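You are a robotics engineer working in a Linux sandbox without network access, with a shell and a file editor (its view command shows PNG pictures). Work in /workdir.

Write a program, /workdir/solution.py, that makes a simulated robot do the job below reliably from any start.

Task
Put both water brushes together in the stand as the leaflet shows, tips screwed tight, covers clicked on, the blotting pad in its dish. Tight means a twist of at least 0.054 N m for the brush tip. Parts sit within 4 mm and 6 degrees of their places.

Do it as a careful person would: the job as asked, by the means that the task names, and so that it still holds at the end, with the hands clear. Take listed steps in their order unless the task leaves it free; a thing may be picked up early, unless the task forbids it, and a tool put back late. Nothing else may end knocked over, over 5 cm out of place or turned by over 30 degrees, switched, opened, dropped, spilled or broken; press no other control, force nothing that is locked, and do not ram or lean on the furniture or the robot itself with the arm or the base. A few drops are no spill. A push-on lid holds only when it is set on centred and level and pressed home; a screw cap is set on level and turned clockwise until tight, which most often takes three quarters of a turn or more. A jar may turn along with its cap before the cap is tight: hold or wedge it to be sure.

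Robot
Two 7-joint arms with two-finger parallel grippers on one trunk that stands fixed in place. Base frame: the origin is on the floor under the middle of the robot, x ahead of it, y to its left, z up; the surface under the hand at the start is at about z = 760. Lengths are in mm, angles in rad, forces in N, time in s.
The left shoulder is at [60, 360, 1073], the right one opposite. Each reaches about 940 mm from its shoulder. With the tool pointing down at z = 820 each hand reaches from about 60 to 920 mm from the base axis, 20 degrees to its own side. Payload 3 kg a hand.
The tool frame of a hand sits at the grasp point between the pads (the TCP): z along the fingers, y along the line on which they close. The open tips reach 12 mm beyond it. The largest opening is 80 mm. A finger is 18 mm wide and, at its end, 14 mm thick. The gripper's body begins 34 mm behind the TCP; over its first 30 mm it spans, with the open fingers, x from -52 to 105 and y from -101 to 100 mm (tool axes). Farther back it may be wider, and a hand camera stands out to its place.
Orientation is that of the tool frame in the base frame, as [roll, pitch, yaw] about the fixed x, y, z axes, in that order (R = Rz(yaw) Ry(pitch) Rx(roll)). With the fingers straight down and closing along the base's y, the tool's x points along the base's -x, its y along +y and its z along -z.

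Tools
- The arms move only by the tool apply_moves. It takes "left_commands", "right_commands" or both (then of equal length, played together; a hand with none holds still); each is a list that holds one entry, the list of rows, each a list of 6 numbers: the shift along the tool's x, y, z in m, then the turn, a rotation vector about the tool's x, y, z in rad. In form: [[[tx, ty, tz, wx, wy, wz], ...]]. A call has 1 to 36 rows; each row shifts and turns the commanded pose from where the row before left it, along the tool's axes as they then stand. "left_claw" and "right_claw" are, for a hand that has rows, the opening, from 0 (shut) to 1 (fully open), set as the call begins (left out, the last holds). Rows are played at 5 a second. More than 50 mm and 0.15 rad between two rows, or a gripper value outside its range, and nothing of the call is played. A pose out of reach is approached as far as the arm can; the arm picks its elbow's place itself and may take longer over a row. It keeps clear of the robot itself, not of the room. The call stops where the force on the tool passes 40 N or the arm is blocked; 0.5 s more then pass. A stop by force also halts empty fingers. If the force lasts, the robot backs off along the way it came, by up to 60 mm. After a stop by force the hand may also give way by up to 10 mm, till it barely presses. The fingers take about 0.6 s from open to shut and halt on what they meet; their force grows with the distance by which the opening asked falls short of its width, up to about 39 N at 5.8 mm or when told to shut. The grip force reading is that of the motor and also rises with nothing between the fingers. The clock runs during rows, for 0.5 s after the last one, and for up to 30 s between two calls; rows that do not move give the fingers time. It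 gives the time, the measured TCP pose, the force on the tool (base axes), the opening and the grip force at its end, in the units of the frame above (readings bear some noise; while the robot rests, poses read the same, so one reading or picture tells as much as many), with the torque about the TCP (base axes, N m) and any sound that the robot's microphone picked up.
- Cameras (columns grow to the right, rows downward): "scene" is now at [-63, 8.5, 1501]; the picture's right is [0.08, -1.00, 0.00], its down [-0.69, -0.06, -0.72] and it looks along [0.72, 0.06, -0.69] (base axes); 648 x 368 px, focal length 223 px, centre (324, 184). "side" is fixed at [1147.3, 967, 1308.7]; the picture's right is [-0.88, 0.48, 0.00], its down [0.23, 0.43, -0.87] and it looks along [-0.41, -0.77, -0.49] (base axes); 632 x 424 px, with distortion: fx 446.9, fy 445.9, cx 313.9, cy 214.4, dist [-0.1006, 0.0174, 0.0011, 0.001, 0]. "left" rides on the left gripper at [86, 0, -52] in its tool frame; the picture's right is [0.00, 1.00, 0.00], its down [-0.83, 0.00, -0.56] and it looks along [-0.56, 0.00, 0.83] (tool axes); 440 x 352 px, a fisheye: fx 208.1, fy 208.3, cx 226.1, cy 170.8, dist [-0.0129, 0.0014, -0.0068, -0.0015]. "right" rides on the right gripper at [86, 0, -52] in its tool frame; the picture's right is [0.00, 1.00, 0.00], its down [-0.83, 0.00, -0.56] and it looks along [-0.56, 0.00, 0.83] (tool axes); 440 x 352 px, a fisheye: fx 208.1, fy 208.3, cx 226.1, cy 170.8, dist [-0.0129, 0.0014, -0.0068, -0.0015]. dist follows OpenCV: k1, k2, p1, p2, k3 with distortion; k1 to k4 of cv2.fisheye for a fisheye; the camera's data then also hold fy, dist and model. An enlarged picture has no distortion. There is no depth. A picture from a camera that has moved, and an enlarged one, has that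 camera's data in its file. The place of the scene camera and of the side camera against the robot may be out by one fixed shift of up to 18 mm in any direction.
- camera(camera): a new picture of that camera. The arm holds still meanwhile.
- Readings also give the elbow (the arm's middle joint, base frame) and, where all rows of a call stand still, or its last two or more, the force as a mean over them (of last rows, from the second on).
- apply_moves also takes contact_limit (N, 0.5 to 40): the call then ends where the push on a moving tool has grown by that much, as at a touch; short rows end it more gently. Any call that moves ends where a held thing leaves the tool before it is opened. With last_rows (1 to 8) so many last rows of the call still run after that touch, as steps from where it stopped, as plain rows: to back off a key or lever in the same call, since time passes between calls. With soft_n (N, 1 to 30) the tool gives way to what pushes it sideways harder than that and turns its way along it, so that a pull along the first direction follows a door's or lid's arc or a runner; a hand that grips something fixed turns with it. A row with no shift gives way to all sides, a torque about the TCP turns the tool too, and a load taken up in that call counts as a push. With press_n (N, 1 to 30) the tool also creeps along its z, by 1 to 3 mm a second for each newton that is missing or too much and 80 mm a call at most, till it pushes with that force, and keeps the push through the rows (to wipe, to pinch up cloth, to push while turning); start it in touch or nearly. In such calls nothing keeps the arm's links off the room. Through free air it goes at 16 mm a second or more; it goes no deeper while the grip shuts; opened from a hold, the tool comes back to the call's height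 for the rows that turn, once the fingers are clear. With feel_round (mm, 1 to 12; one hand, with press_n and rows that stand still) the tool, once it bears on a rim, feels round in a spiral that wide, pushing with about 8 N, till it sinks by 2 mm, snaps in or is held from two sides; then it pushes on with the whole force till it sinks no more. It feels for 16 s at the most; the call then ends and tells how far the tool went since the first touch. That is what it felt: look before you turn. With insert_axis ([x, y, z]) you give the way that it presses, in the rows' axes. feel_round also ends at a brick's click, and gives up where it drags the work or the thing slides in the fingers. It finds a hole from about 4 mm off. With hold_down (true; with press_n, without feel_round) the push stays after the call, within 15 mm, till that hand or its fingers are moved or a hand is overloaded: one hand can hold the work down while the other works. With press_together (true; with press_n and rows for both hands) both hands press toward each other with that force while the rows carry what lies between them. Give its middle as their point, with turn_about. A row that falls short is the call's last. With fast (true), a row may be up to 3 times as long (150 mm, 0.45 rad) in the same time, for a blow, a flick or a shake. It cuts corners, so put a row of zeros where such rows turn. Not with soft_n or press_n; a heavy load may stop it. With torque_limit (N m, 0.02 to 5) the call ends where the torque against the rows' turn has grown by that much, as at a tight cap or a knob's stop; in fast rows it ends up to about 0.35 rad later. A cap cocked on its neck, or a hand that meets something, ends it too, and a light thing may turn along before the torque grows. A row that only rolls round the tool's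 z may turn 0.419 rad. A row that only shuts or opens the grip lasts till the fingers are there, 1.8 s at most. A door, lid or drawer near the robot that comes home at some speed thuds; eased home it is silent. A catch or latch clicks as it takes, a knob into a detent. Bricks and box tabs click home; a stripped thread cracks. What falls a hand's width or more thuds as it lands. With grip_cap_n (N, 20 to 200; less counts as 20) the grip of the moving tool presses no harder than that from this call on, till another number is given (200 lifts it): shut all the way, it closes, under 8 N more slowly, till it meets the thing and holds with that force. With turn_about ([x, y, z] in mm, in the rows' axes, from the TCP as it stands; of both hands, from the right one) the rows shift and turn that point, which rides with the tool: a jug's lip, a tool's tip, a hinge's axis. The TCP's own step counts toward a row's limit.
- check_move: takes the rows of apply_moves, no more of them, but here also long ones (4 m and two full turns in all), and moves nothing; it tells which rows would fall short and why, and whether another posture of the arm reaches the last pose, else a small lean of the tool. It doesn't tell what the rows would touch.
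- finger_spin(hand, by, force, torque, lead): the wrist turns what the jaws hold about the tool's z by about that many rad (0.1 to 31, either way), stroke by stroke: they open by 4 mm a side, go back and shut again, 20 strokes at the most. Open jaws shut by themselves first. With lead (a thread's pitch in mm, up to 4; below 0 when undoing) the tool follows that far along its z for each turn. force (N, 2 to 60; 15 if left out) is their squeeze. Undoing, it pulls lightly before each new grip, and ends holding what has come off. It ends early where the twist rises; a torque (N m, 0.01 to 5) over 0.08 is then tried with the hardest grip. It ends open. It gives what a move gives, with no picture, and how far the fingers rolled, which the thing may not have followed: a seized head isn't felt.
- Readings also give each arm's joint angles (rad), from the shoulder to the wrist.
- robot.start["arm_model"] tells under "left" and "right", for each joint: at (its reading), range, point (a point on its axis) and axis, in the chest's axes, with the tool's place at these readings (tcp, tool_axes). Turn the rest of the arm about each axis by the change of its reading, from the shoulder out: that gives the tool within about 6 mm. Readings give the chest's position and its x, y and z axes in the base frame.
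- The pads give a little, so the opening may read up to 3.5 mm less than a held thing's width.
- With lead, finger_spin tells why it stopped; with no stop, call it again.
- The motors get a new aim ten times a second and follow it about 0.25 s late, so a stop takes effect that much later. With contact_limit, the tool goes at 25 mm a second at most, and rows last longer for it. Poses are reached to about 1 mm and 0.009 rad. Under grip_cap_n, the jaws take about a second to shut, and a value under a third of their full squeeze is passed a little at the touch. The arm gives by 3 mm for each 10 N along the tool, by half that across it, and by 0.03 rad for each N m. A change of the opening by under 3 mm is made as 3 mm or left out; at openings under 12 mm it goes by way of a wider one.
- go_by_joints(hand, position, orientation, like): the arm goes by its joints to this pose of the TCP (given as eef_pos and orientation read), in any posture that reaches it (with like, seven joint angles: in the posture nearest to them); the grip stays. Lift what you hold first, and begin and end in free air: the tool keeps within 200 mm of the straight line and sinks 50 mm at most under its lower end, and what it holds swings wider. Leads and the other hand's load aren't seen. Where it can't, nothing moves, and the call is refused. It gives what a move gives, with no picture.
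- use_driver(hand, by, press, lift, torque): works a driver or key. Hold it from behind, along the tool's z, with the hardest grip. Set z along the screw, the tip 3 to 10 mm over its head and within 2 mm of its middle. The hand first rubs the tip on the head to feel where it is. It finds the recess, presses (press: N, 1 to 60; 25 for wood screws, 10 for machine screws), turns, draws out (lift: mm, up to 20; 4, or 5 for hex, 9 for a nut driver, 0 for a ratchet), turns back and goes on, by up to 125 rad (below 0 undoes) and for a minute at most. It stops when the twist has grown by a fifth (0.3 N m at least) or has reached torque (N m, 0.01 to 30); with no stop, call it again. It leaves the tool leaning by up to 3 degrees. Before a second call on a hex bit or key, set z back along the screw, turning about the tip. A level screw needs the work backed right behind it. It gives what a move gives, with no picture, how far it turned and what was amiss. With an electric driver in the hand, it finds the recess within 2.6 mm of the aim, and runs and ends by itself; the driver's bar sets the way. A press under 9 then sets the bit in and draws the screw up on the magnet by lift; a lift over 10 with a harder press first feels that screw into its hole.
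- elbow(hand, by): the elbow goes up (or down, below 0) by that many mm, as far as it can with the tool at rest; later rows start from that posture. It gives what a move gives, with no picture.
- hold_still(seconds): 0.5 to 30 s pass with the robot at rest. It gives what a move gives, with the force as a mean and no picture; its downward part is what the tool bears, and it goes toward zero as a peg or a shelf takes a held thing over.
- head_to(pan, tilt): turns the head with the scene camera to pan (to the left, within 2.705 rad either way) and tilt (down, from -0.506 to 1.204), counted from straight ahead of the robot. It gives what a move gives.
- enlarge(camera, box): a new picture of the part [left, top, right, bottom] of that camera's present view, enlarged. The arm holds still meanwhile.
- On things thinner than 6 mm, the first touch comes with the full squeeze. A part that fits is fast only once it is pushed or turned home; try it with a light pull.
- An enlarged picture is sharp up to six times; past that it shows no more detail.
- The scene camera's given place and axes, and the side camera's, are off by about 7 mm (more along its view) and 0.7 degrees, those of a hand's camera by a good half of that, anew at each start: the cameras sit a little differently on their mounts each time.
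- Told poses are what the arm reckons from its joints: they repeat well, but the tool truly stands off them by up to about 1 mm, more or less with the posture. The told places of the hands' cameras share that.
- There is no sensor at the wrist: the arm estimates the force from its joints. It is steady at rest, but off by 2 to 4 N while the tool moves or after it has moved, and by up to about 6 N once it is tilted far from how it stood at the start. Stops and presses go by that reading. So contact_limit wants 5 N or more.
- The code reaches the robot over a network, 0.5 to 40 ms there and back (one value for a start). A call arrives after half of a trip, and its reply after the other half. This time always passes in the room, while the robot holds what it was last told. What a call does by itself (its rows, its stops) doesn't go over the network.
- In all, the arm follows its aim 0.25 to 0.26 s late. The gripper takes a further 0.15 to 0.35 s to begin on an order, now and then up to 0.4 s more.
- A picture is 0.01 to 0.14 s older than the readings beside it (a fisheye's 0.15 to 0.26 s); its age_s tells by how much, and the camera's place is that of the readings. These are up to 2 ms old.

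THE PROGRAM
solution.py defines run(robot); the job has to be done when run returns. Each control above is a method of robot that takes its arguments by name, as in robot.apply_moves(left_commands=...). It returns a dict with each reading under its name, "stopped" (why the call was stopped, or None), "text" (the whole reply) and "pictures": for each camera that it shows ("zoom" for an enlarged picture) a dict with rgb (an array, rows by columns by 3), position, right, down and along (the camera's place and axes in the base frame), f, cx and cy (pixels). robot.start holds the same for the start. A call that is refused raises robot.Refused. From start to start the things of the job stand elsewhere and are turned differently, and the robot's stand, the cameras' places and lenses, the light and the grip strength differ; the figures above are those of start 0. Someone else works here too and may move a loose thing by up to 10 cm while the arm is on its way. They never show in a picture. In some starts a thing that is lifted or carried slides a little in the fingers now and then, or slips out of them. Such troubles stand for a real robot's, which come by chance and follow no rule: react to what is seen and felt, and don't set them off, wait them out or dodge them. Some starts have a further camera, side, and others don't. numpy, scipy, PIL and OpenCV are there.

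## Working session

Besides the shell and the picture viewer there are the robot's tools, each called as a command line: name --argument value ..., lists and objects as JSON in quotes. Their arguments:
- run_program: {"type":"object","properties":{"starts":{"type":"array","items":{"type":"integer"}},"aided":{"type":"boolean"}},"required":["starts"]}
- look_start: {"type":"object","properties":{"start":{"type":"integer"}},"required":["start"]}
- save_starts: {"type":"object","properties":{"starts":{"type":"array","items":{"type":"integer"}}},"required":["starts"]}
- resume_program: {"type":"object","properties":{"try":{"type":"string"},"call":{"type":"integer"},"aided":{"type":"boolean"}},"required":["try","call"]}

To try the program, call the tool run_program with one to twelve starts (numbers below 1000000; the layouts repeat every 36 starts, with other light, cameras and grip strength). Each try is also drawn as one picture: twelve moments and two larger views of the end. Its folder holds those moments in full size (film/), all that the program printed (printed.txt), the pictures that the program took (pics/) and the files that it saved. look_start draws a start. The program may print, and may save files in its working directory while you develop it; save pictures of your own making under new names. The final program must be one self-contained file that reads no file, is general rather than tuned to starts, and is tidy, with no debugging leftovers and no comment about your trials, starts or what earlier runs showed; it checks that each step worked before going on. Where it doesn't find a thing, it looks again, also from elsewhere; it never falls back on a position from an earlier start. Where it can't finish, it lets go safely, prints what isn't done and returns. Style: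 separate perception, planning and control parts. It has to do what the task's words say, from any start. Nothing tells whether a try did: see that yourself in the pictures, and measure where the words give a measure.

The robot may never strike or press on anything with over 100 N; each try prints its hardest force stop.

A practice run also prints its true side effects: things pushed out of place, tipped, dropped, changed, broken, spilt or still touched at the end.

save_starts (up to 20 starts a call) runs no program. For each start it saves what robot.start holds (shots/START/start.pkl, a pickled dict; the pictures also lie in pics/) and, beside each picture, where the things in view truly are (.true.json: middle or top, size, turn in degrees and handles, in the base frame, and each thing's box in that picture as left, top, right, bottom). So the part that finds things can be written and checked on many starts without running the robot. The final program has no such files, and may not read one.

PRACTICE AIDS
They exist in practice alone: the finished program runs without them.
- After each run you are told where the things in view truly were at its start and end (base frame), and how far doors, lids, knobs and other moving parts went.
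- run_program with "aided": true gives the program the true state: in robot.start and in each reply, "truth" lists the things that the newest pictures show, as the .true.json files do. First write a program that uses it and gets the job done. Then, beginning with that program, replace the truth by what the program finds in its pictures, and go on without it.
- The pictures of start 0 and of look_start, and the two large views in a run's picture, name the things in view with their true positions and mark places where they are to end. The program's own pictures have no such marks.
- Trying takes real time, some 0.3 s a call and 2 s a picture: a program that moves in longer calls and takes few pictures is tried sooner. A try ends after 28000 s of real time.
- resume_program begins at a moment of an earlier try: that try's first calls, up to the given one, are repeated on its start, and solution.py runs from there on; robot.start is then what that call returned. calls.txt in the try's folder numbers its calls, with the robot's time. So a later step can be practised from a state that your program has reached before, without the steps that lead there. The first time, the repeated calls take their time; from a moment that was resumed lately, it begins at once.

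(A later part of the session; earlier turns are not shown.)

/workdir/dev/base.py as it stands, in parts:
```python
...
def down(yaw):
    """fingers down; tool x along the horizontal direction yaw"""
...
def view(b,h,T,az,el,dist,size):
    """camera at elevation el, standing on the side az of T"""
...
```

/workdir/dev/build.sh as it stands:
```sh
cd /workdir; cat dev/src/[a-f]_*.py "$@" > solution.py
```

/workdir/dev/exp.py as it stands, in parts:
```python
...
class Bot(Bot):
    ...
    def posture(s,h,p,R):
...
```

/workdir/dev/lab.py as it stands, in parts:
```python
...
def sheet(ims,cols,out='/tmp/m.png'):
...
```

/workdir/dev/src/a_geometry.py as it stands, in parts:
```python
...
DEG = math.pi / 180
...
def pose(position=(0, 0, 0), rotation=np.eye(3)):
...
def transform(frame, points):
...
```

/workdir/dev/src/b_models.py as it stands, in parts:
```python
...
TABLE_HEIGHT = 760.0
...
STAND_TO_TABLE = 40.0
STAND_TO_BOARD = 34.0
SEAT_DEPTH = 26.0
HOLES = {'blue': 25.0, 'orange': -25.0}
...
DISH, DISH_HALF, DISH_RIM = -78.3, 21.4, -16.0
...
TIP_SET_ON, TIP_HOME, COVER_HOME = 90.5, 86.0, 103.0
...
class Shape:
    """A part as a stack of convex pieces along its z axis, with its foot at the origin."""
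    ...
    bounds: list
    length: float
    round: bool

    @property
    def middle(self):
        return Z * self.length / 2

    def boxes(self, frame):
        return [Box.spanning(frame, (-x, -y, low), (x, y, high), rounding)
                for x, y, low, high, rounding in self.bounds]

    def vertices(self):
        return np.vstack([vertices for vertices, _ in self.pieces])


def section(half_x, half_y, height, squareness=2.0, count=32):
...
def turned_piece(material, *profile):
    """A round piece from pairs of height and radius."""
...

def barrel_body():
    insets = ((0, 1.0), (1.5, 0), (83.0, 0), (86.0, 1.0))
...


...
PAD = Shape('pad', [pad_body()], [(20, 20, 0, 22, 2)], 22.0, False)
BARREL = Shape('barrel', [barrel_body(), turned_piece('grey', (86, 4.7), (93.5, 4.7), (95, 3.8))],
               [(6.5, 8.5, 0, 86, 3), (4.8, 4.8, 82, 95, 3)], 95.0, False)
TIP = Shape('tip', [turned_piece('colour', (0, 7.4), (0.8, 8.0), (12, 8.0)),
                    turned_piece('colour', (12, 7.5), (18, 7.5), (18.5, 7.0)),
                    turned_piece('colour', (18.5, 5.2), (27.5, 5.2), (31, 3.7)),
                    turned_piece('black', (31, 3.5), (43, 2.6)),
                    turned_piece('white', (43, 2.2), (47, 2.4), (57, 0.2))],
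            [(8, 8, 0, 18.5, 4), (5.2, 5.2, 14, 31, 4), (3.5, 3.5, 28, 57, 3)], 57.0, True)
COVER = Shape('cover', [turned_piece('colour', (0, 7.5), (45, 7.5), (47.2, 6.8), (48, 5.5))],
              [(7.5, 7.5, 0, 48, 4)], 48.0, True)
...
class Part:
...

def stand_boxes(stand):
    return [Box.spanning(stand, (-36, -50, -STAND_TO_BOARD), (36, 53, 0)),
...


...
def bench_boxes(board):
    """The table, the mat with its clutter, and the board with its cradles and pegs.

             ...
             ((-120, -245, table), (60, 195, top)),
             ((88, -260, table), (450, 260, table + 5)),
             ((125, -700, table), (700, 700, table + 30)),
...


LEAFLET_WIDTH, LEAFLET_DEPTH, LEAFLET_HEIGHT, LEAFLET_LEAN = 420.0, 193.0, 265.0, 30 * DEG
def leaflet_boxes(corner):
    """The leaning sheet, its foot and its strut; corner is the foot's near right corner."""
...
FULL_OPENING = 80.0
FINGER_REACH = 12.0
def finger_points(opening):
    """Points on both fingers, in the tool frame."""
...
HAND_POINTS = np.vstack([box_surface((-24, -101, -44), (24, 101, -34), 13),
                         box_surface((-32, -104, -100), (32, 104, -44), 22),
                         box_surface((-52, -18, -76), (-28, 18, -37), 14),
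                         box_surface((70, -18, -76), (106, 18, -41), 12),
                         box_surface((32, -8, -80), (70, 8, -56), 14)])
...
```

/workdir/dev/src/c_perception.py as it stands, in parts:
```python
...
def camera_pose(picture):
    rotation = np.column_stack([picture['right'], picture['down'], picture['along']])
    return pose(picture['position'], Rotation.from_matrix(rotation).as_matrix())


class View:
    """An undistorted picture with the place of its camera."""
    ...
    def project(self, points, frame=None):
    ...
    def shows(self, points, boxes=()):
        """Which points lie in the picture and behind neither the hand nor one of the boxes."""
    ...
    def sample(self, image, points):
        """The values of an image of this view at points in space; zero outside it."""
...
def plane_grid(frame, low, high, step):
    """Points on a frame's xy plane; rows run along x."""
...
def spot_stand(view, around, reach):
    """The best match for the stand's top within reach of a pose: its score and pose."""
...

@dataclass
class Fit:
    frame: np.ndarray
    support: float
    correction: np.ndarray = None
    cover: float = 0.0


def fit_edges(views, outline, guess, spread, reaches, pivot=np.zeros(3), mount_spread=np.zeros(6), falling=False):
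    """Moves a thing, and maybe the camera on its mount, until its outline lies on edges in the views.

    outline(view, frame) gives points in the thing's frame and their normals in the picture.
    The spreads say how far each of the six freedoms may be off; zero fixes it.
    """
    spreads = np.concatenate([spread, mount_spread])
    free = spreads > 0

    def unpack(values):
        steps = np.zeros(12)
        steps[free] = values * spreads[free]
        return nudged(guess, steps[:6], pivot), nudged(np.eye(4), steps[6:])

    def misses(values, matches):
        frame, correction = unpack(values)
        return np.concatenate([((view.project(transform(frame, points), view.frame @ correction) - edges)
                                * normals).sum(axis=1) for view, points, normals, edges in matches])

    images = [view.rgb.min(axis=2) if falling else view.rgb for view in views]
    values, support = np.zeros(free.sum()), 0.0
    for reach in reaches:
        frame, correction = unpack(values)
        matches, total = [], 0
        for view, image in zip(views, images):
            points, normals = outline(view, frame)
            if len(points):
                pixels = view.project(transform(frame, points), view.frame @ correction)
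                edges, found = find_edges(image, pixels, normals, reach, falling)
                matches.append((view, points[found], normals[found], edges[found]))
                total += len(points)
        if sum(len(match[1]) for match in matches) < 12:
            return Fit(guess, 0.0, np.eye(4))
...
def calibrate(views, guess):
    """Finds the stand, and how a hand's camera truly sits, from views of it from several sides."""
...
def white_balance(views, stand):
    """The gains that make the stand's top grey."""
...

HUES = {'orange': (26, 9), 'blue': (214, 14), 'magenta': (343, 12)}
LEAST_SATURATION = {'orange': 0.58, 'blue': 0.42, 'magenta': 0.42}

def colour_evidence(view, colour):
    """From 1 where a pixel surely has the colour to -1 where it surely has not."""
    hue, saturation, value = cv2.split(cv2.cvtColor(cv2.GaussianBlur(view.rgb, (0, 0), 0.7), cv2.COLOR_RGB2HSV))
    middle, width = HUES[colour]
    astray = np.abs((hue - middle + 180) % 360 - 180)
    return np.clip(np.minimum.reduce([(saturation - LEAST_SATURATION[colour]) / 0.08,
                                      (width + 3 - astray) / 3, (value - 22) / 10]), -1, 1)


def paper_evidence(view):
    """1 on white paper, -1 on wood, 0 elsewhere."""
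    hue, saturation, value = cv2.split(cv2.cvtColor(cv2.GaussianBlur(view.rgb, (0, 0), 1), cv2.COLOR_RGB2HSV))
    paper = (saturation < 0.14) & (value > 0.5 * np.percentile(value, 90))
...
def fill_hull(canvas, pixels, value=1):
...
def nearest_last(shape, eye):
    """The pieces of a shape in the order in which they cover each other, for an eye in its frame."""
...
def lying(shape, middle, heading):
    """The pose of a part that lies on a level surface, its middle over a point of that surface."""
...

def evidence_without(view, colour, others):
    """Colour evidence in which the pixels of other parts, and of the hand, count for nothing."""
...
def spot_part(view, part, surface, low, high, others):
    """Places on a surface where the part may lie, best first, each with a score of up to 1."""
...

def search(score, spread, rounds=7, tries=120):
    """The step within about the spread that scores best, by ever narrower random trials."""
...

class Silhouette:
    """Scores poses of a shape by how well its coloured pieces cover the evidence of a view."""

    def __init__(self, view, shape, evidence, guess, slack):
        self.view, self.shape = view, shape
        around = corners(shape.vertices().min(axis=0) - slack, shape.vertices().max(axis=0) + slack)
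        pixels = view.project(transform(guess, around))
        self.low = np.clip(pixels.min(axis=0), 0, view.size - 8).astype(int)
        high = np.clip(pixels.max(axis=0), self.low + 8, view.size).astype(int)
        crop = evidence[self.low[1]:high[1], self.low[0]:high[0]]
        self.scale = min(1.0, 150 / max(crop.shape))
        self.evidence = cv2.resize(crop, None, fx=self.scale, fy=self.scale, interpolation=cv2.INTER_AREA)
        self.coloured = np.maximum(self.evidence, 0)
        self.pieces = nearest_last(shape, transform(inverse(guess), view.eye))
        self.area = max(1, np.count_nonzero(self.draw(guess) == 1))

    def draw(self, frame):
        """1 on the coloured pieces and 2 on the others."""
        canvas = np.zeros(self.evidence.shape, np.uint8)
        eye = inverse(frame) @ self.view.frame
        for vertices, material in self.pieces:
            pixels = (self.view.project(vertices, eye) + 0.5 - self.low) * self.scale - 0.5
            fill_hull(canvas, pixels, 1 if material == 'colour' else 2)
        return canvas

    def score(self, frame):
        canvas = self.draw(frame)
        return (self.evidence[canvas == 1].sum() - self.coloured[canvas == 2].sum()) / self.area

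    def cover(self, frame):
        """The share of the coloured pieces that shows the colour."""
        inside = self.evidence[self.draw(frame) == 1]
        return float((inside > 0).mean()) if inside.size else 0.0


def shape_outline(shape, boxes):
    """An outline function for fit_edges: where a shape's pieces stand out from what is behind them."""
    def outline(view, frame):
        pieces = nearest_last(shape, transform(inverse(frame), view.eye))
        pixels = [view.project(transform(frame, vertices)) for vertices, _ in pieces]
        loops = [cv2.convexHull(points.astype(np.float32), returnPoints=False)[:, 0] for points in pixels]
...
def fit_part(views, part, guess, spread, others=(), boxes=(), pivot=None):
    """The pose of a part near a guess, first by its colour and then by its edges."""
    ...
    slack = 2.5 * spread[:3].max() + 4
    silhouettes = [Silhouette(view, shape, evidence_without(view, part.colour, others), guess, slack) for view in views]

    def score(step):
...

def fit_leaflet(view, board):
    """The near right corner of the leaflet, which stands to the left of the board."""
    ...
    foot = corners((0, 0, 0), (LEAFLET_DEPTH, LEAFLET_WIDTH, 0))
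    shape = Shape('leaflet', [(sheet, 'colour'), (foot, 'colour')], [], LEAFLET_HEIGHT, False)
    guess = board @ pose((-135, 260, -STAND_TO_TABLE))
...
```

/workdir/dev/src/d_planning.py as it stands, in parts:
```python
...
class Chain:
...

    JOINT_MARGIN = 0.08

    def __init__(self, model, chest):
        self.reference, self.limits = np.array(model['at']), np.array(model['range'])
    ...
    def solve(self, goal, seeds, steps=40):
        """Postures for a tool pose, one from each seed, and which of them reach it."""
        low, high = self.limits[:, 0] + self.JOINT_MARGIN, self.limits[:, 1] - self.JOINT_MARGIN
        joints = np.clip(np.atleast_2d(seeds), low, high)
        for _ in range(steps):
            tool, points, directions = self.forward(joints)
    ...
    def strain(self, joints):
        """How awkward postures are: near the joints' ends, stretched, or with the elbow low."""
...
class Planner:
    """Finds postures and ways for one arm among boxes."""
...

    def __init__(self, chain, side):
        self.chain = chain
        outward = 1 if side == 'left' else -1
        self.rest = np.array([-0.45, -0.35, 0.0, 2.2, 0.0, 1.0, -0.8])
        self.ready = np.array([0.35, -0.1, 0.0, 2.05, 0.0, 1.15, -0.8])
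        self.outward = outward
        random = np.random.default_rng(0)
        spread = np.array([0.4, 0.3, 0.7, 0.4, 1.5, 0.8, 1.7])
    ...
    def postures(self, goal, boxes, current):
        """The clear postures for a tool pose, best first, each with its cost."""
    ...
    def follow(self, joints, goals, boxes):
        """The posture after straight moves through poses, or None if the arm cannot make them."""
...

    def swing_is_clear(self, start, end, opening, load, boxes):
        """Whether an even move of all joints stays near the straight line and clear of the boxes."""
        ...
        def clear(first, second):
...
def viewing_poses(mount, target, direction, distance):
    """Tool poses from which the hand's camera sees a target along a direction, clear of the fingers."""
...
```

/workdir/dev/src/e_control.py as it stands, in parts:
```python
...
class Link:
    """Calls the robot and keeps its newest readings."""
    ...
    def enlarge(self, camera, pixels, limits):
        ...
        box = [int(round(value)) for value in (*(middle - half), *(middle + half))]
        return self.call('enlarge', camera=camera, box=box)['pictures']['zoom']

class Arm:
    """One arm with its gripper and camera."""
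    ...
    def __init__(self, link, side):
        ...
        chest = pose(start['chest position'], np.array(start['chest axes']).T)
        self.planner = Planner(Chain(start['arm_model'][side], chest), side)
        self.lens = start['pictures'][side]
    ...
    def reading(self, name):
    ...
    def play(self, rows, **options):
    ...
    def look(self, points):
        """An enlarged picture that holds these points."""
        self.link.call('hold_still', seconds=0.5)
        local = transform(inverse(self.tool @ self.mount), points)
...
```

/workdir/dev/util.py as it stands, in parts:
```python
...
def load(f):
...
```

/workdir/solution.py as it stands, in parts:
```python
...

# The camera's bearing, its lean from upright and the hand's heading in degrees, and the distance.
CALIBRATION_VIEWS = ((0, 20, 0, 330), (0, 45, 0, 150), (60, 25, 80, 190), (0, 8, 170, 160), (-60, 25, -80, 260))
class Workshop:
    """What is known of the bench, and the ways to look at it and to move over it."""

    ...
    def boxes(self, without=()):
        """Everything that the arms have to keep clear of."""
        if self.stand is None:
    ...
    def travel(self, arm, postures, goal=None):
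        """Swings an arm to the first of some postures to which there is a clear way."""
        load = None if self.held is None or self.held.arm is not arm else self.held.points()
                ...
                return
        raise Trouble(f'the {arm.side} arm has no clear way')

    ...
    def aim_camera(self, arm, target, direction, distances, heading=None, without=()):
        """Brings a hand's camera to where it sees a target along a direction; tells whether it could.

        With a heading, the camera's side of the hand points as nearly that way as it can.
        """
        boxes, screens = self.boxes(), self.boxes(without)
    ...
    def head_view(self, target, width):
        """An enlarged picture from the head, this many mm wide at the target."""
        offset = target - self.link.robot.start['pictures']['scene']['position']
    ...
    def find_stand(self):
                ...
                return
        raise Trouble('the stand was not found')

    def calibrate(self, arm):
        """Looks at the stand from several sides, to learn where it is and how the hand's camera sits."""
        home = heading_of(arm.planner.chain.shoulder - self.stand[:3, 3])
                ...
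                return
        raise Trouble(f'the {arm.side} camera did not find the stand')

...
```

View /tmp/m.png

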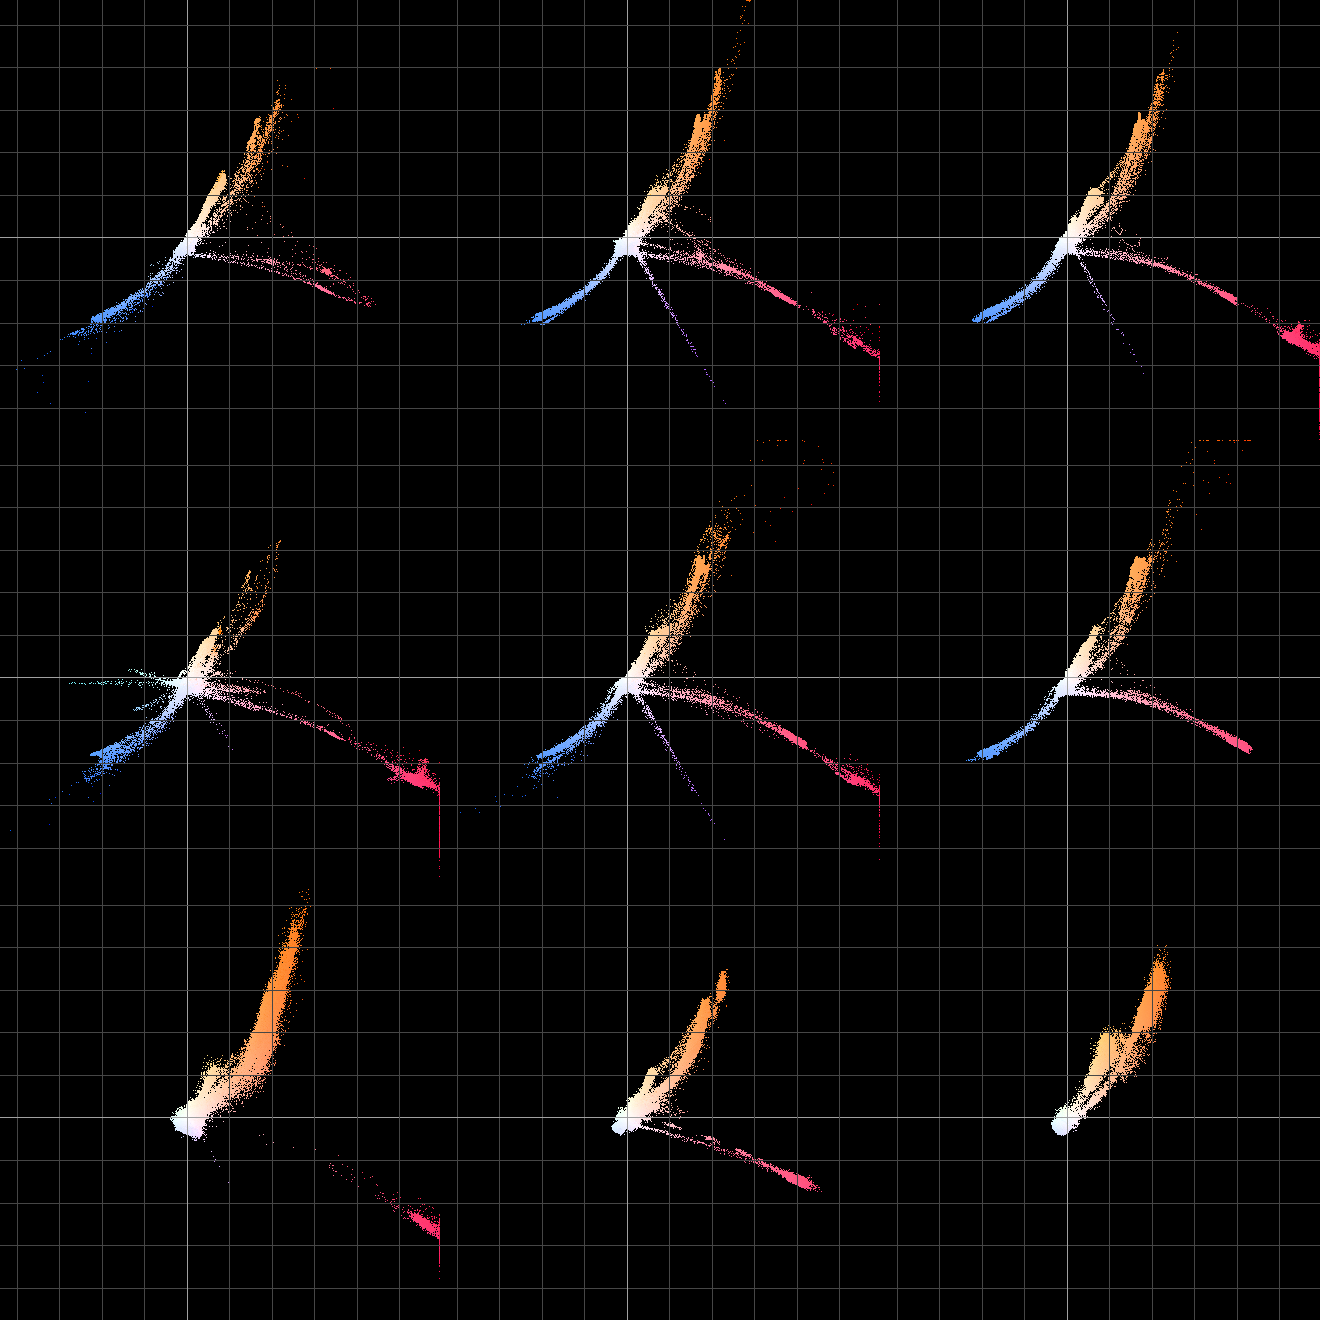

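```bash
cd /workdir; python3 - <<'E'
s=open('dev/src/c_perception.py').read()
a=s.index("HUES = {"); b=s.index("def paper_evidence")
s=s[:a]+'''def colour_evidence(view, colour):
    """From 1 where a pixel surely has the colour to -1 where it surely has not."""
    smooth = cv2.GaussianBlur(view.rgb, (0, 0), 0.8)
    red, green, blue = cv2.split(np.log(smooth + 4))
    reddish, yellowish = red - green, green - blue
    tests = {'orange': [(reddish - 0.25 * yellowish - 0.165) / 0.03, (yellowish - 0.35 * reddish) / 0.05],
             'blue': [(-reddish - 0.2) / 0.06, (-yellowish - 0.17) / 0.05],
             'magenta': [(reddish - 0.4) / 0.1, (0.05 - yellowish) / 0.06]}[colour]
    return np.clip(np.minimum.reduce([*tests, (smooth.max(axis=2) - 18) / 8]), -1, 1)


'''+s[b:]
open('dev/src/c_perception.py','w').write(s)
s=open('dev/src/b_models.py').read()
s=s.replace("((88, -260, table), (450, 260, table + 5))","((91, -288, table), (450, 228, table + 5))")
open('dev/src/b_models.py','w').write(s)
E
cat > /tmp/t.py <<'E'
exec(open('dev/lab.py').read())
F=sorted(glob.glob('runs/006_start0/pics/*zoom.png')); vs=[View(load(f)) for f in F[:6]]
cal=calibrate(vs,pose((735,50,800))); bal=white_balance(vs,cal.frame)
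def V(n): return View(load(f'runs/006_start0/pics/{n:03d}_zoom.png'),cal.correction,bal)
jobs=[(BARREL,'orange',(32,36,39,44),(740,-120,774),-90),(TIP,'orange',(48,52),(794,-154,766),30),(TIP,'blue',(55,59),(646,-179,766),-100),(COVER,'orange',(62,66),(620,-64,766),127),(PAD,'magenta',(79,),(789,183,766),61)]
ims=[]
for sh,c,ns,mid,h in jobs:
    views=[V(n) for n in ns]; p=Part(sh,c)
    r=spot_part(views[0],p,pose(mid),(-30,-30),(30,30),[]) if sh is not BARREL else [(0,lying(sh,np.array(mid,float),h*DEG))]
    t=time.time(); f=fit_part(views,p,r[0][1],(3,4,4,.15,.12,.1 if not sh.round else 0))
    print(p.name,round(r[0][0],2),transform(f.frame,sh.middle),f.frame[:3,2],f.support,f.cover,time.time()-t)
    ims+=[draw(v,[(sh,f.frame)],1.2) for v in views]
sheet(ims,4)
E
python3 /tmp/t.py
```

```text
orange barrel 0 [ 740.39 -120.06  780.39] [ 0. -1.  0.] 0.7796976241900648 0.9524073008501247 0.4363741874694824
orange tip 0.99 [ 795.12 -153.79  770.42] [ 0.91  0.3  -0.28] 0.6130653266331658 0.9879282074909209 0.3578164577484131
blue tip 0.99 [ 645.98 -178.8   771.11] [ 0.51 -0.83 -0.22] 0.6155660377358491 0.947121802660439 0.3779287338256836
orange cover 0.98 [620.5  -64.54 773.61] [-0.6   0.8  -0.01] 0.74 0.9926018336739478 0.1900951862335205
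magenta pad 0.83 [792.13 187.01 784.23] [-0.02  0.02  1.  ] 0.88 0.8899747793190416 0.10980820655822754
```

View /tmp/m.png

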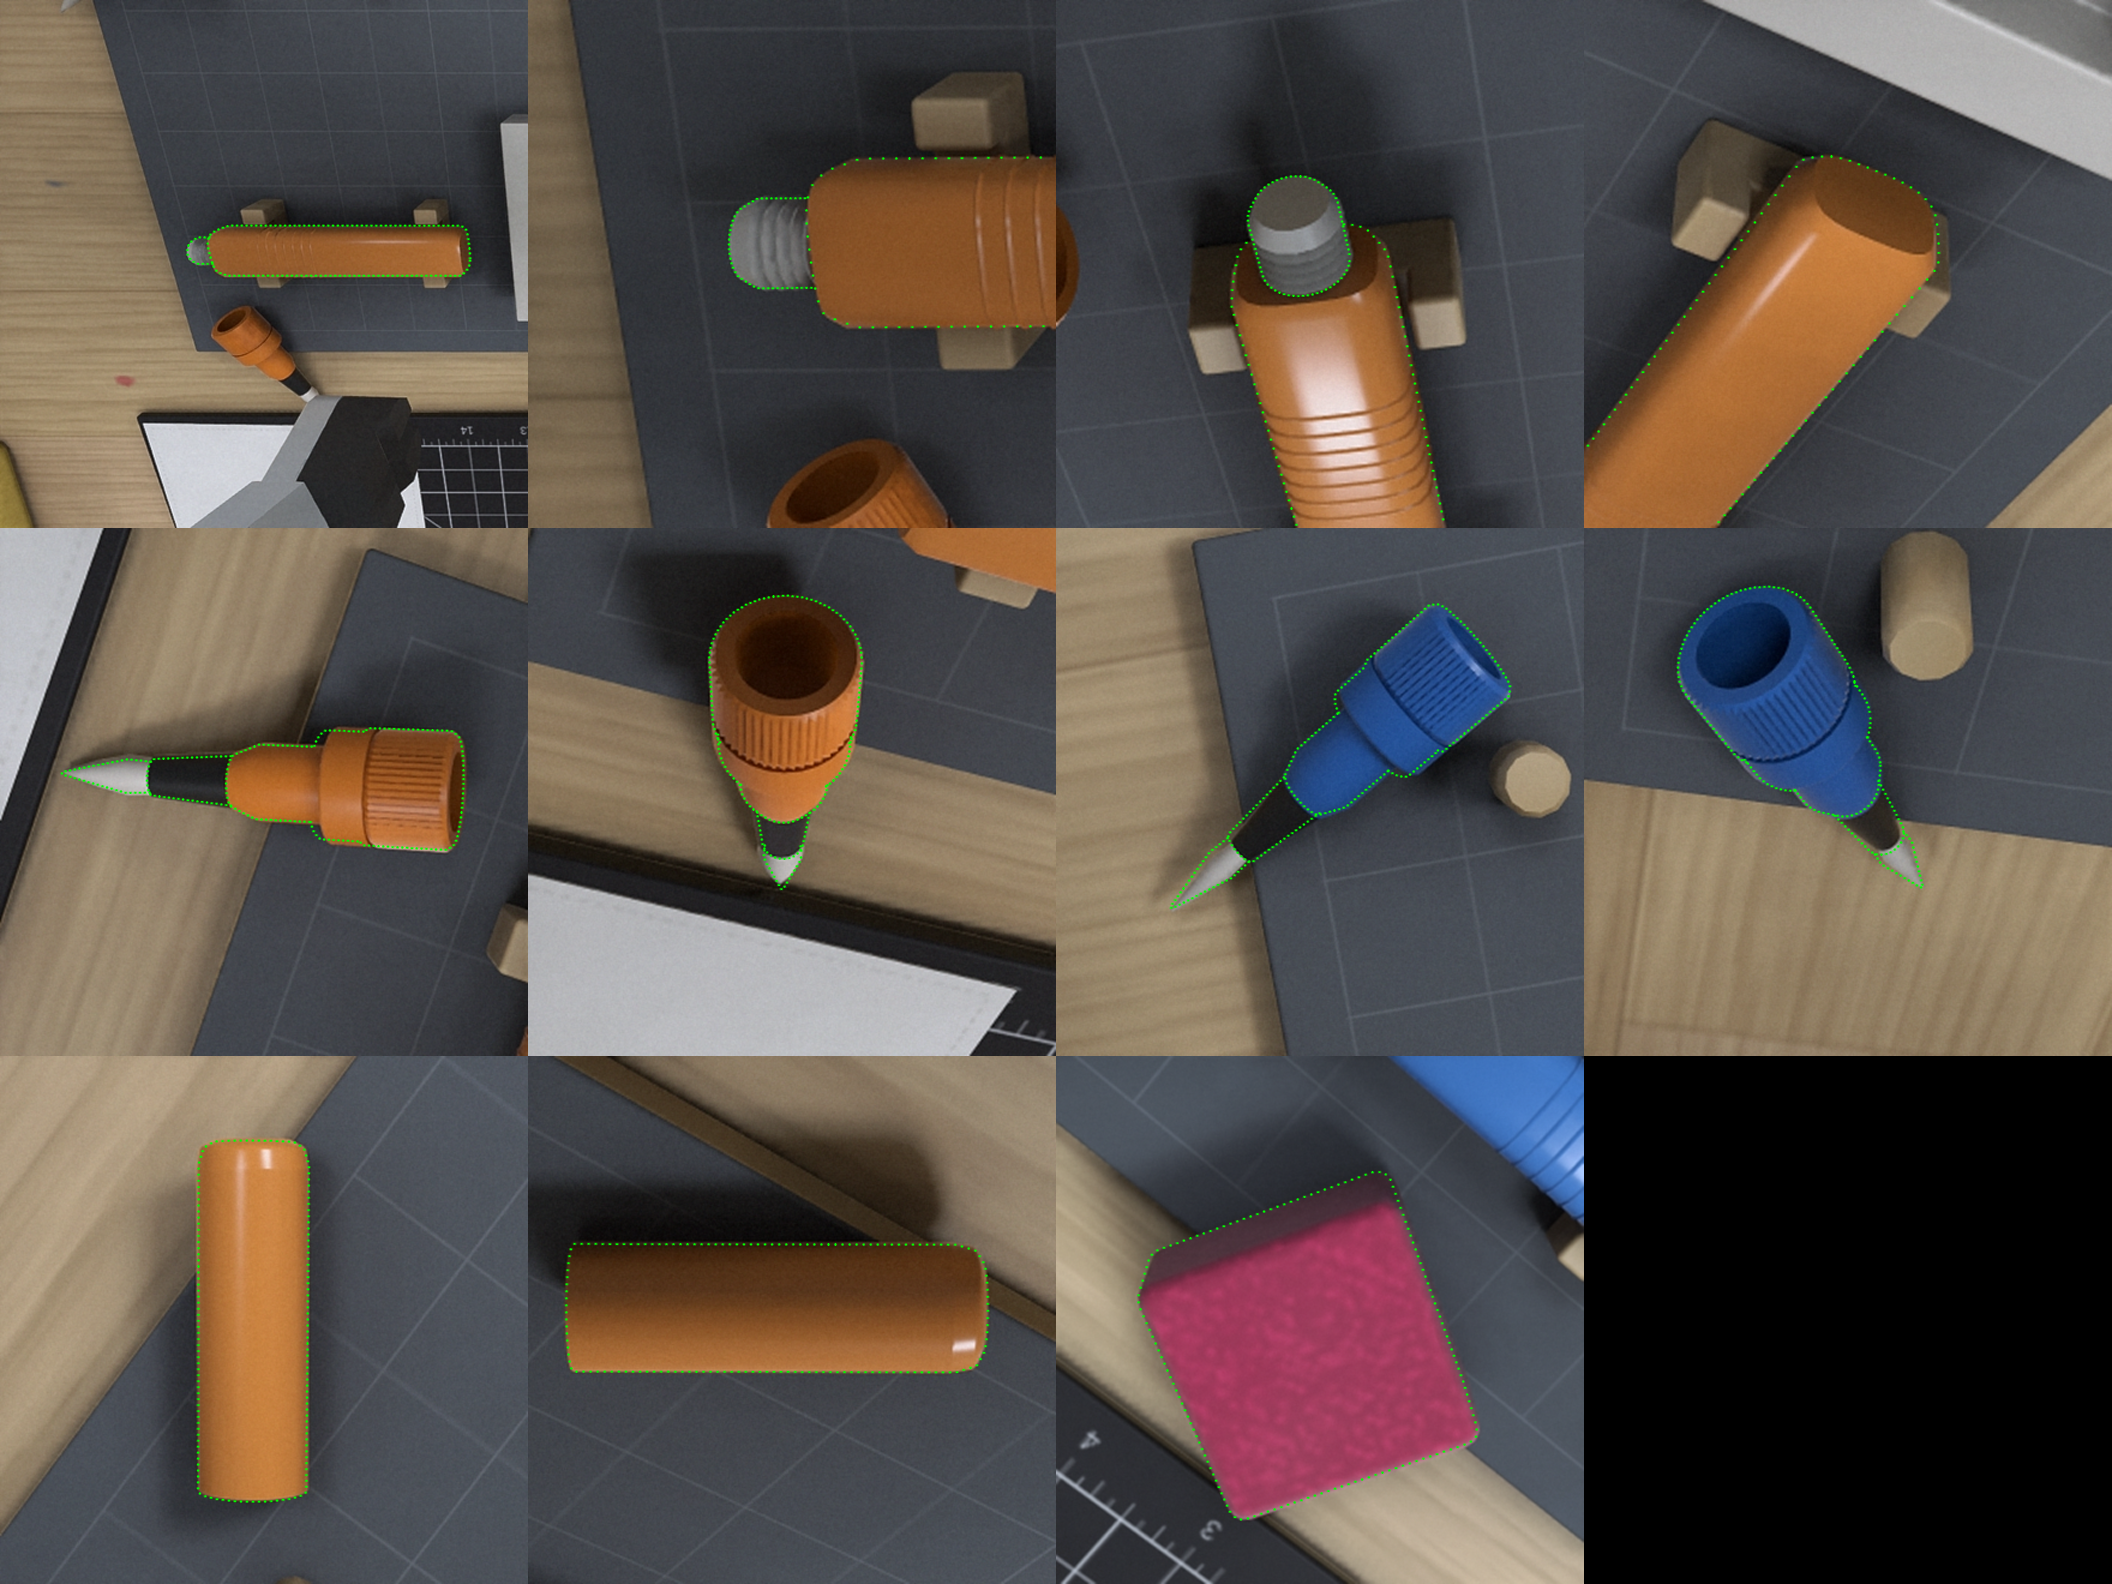

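```bash
cd /workdir; python3 - <<'E'
import re
s=open('dev/src/b_models.py').read()
s=s.replace('''    length: float
    round: bool

    @property
    def middle(self):
        return Z * self.length / 2
''','''    length: float
    round: bool = False

    @property
    def middle(self):
        return Z * self.length / 2

    @property
    def hub(self):
        """The middle of the coloured pieces."""
        heights = np.concatenate([vertices[:, 2] for vertices, material in self.pieces if material == 'colour'])
        return Z * (heights.min() + heights.max()) / 2
''')
a=s.index("def barrel_body"); b=s.index("def stand_boxes")
s=s[:a]+'''def barrel_body(foot):
    insets = ((foot, 1.0 if foot == 0 else 0), (foot + 1.5, 0), (83.0, 0), (86.0, 1.0))
    return np.vstack([section(6.5 - inset, 8.5 - inset, height, 3.2) for height, inset in insets]), 'colour'


def pad_body():
    directions = unit([d for d in itertools.product((-1, 0, 1), repeat=3) if any(d)])
    core = corners((-18, -18, 2), (18, 18, 20))
    return np.array([corner + 2 * d for corner in core for d in directions
                     if (d * (corner - 11 * Z) >= 0).all()]), 'colour'


def tip_shape(bristle_radius):
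    pieces = [turned_piece('colour', (0, 7.4), (0.8, 8.0), (12, 8.0)),
              turned_piece('colour', (12, 7.5), (17.5, 7.5), (18, 7.0)),
              turned_piece('colour', (18, 5.2), (27.5, 5.2), (31, 3.7)),
              turned_piece('black', (31, 3.5), (43, 2.6)),
              turned_piece('white', (43, 0.9 * bristle_radius), (47, bristle_radius), (57, 0.2))]
    return Shape('tip', pieces, [(8, 8, 0, 18.5, 4), (5.2, 5.2, 14, 31, 4), (3.5, 3.5, 28, 57, 3)], 57.0, True)


NECK = turned_piece('grey', (86, 4.7), (93.5, 4.7), (95, 3.8))
PAD = Shape('pad', [pad_body()], [(20, 20, 0, 22, 2)], 22.0)
BARREL = Shape('barrel', [barrel_body(0), NECK], [(6.5, 8.5, 0, 86, 3), (4.8, 4.8, 82, 95, 3)], 95.0)
TIPS = {'blue': tip_shape(1.8), 'orange': tip_shape(2.4)}
COVER = Shape('cover', [turned_piece('colour', (0, 7.5), (45, 7.5), (47.2, 6.8), (48, 5.5))],
              [(7.5, 7.5, 0, 48, 4)], 48.0, True)


def standing_shape(colour, with_tip):
    """What shows of a barrel in its hole, with or without its tip."""
    body = barrel_body(SEAT_DEPTH - 1)
    if not with_tip:
        return Shape('barrel', [body, NECK], BARREL.bounds, BARREL.length)
    tip = [(vertices + Z * TIP_HOME, material) for vertices, material in TIPS[colour].pieces]
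    return Shape('brush', [body, *tip], BARREL.bounds, TIP_HOME + TIPS[colour].length)


@dataclass(eq=False)
class Part:
    """A part of the job. Its pose is sure once it has been looked at closely."""
    shape: Shape
    colour: str
    frame: np.ndarray = None
    sure: bool = False
    seated: bool = False
    fastened: bool = False

    @property
    def kind(self):
        return self.shape.name

    @property
    def name(self):
        return f'{self.colour} {self.kind}'

    @property
    def hub(self):
        return transform(self.frame, self.shape.hub)

    def extent(self, margin):
        """The corners of a box round the part."""
        vertices = self.shape.vertices()
        return transform(self.frame, corners(vertices.min(axis=0) - margin, vertices.max(axis=0) + margin))


def seat_of(part, stand):
    """The pose in which a part is let go in the stand."""
    if part.kind == 'pad':
        return stand @ pose((0, DISH, -SEAT_DEPTH))
    height = {'barrel': 0.0, 'tip': TIP_SET_ON, 'cover': COVER_HOME}[part.kind]
    return stand @ pose((0, HOLES[part.colour], height - SEAT_DEPTH))


def symmetries(shape):
    """The moves that leave a shape as it was."""
    count = {'pad': 4, 'barrel': 2}.get(shape.name, 30)
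    turns = [pose(rotation=turn(Z * 2 * math.pi * k / count)) for k in range(count)]
    if shape is PAD:
        turns += [nudged(frame, [0, 0, 0, math.pi, 0, 0], shape.middle) for frame in turns]
    return turns


'''+s[b:]
open('dev/src/b_models.py','w').write(s)

s=open('dev/src/c_perception.py').read()
a=s.index("def evidence_without"); b=s.index("def search")
s=s[:a]+'''def evidence_without(view, colour, others, ceiling):
    """Colour evidence that is at most the ceiling where other parts of that colour are."""
    evidence = colour_evidence(view, colour)
    taken = np.zeros(evidence.shape, np.uint8)
    for other in others:
        if other.colour == colour and (transform(inverse(view.frame), other.extent(0))[:, 2] > 5).all():
            for vertices, _ in other.shape.pieces:
                grown = vertices + 1.2 * unit(vertices - vertices.mean(axis=0))
                fill_hull(taken, view.project(transform(other.frame, grown)))
    evidence[taken > 0] = np.minimum(evidence[taken > 0], ceiling)
    return evidence


def spotting_template(shape, heading, ray, reach):
    """Weights that reward colour on a lying part and punish it beside the part, in steps of 1 mm."""
    frame = lying(shape, np.zeros(3), heading)
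    inside = np.zeros((2 * reach + 1, 2 * reach + 1), np.uint8)
    for vertices, material in nearest_last(shape, transform(inverse(frame), -ray)):
        points = transform(frame, vertices)
        shadow = points[:, :2] - points[:, 2:] * ray[:2] / ray[2]
        fill_hull(inside, shadow[:, ::-1] + reach, int(material == 'colour'))
    inside = cv2.erode(inside, np.ones((2, 2), np.uint8))
    ring = cv2.dilate(inside, np.ones((9, 9), np.uint8)) - cv2.dilate(inside, np.ones((3, 3), np.uint8))
    return (inside / inside.sum() - 0.8 * ring / ring.sum()).astype(np.float32) / 1.8


def spot_part(view, part, surface, low, high, others, boxes):
    """Places on a surface where the part may lie, best first, each with a score of up to 1."""
    shape = part.shape
    grid = plane_grid(surface, low, high, 1.0)
    evidence = view.sample(evidence_without(view, part.colour, others, -0.5) + 1, grid) - 1
    coloured = evidence > -0.5
    evidence[coloured] = np.where(view.shows(grid[coloured] + Z, boxes), evidence[coloured], -0.5)
    count, _, blobs, _ = cv2.connectedComponentsWithStats(
        cv2.morphologyEx((evidence > 0).astype(np.uint8), cv2.MORPH_CLOSE, np.ones((5, 5), np.uint8)))
    reach = int(0.5 * shape.length) + 36
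    evidence = cv2.copyMakeBorder(evidence, *[reach + 20] * 4, cv2.BORDER_CONSTANT, value=-1)
    found = []
    for left, top, width, height, area in blobs[1:count]:
        if not 120 < area < 7000:
            continue
        window = evidence[top:top + height + 2 * reach + 40, left:left + width + 2 * reach + 40]
        ray = (grid[top + height // 2, left + width // 2] - view.eye) @ surface[:3, :3]
        trials = []
        for heading in np.arange(0, 90 if shape is PAD else 360, 7.5) * DEG:
            scores = cv2.matchTemplate(window, spotting_template(shape, heading, ray, reach), cv2.TM_CCORR)
            row, column = np.unravel_index(scores.argmax(), scores.shape)
            middle = np.array([low[0] + top + row - 20, low[1] + left + column - 20, 0.0])
            trials.append((float(scores[row, column]), surface @ lying(shape, middle, heading)))
        found.append(max(trials, key=lambda entry: entry[0]))
    return sorted(found, key=lambda entry: -entry[0])


def spot_parts(view, parts, surface, low, high, known, boxes):
    """Where several parts lie, as far as the view shows them; the clearest are settled first."""
    found, known = {}, list(known)
    for colour in {part.colour: None for part in parts}:
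        wanted = [part for part in parts if part.colour == colour]
        while wanted:
            best = [(*spot, part) for part in wanted
                    for spot in spot_part(view, part, surface, low, high, known, boxes)[:1]]
            score, frame, part = max(best, key=lambda entry: entry[0] + entry[2].shape.length / 600, default=(0, 0, 0))
            if score < 0.5:
                break
            found[part] = frame
            known.append(Part(part.shape, colour, frame))
            wanted.remove(part)
    return found


'''+s[b:]
a=s.index("class Silhouette"); b=s.index("def shape_outline")
s=s[:a]+'''class Silhouette:
    """Scores poses of a shape by how well its coloured pieces cover the evidence of a view."""

    def __init__(self, view, shape, evidence, guess, slack, boxes=()):
        self.view = view
        vertices = shape.vertices()
        pixels = view.project(transform(guess, corners(vertices.min(axis=0) - slack, vertices.max(axis=0) + slack)))
        self.low = np.clip(pixels.min(axis=0), 0, view.size - 8).astype(int)
        high = np.clip(pixels.max(axis=0), self.low + 8, view.size).astype(int)
        crop = evidence[self.low[1]:high[1], self.low[0]:high[0]]
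        self.scale = min(1.0, 150 / max(crop.shape))
        self.evidence = cv2.resize(crop, None, fx=self.scale, fy=self.scale, interpolation=cv2.INTER_AREA)
        rows, columns = np.indices(self.evidence.shape)
        rays = view.rays((np.stack([columns, rows], axis=-1) + 0.5) / self.scale - 0.5 + self.low)
        nearest = np.linalg.norm(transform(guess, vertices) - view.eye, axis=1).min()
        self.evidence[~view.shows(view.eye + rays * nearest, boxes)] = 0
        self.coloured = np.maximum(self.evidence, 0)
        self.pieces = nearest_last(shape, transform(inverse(guess), view.eye))
        self.area = max(1, np.count_nonzero(self.draw(guess) == 1))

    def draw(self, frame):
        """1 on the coloured pieces and 2 on the others."""
        canvas = np.zeros(self.evidence.shape, np.uint8)
        eye = inverse(frame) @ self.view.frame
        for vertices, material in self.pieces:
            pixels = (self.view.project(vertices, eye) + 0.5 - self.low) * self.scale - 0.5
            fill_hull(canvas, pixels, 1 if material == 'colour' else 2)
        return canvas

    def score(self, frame):
        canvas = self.draw(frame)
        return (self.evidence[canvas == 1].sum() - self.coloured[canvas == 2].sum()) / self.area

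    def cover(self, frame):
        """The share of the coloured pieces, as far as they are in sight, that shows the colour."""
        inside = self.evidence[self.draw(frame) == 1]
        return np.count_nonzero(inside > 0) / max(np.count_nonzero(inside), 0.25 * self.area)


'''+s[b:]
s=s.replace('''    silhouettes = [Silhouette(view, shape, evidence_without(view, part.colour, others), guess, slack) for view in views]
''','''    silhouettes = [Silhouette(view, shape, evidence_without(view, part.colour, others, 0), guess, slack, boxes)
                   for view in views]
''').replace("[], LEAFLET_HEIGHT, False)","[], LEAFLET_HEIGHT)")
s=s.replace('''def fit_leaflet''','''def bore_darkness(views, frame):
    """How much darker the middle of a round part's foot is than its rim, in the views that face it."""
    darkness = []
    for view in views:
        if -frame[:3, 2] @ unit(view.eye - frame[:3, 3]) > 0.2:
            brightness = view.rgb.max(axis=2)
            bore, rim = (np.median(view.sample(brightness, transform(frame, section(radius, radius, 0))))
                         for radius in (3.0, 6.5))
            darkness.append(1 - bore / max(rim, 1))
    return max(darkness, default=0.0)


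def crossing(eyes, points):
    """The point nearest to the rays from some eyes through some points; near the points if that is vague."""
    normal, target = 0.002 * np.eye(3), 0.002 * np.mean(points, axis=0)
    for eye, point in zip(eyes, points):
        across = np.eye(3) - np.outer(unit(point - eye), unit(point - eye))
        normal, target = normal + across, target + across @ eye
    return np.linalg.solve(normal, target)


def measure_lying(views, part, others, boxes):
    """The pose of a loose part from close views, or None if it is not in them."""
    shape = part.shape
    surface = pose(part.hub - Z * transform(lying(shape, np.zeros(3), 0), shape.hub)[2])
    spots = [(view, *spot) for view in views
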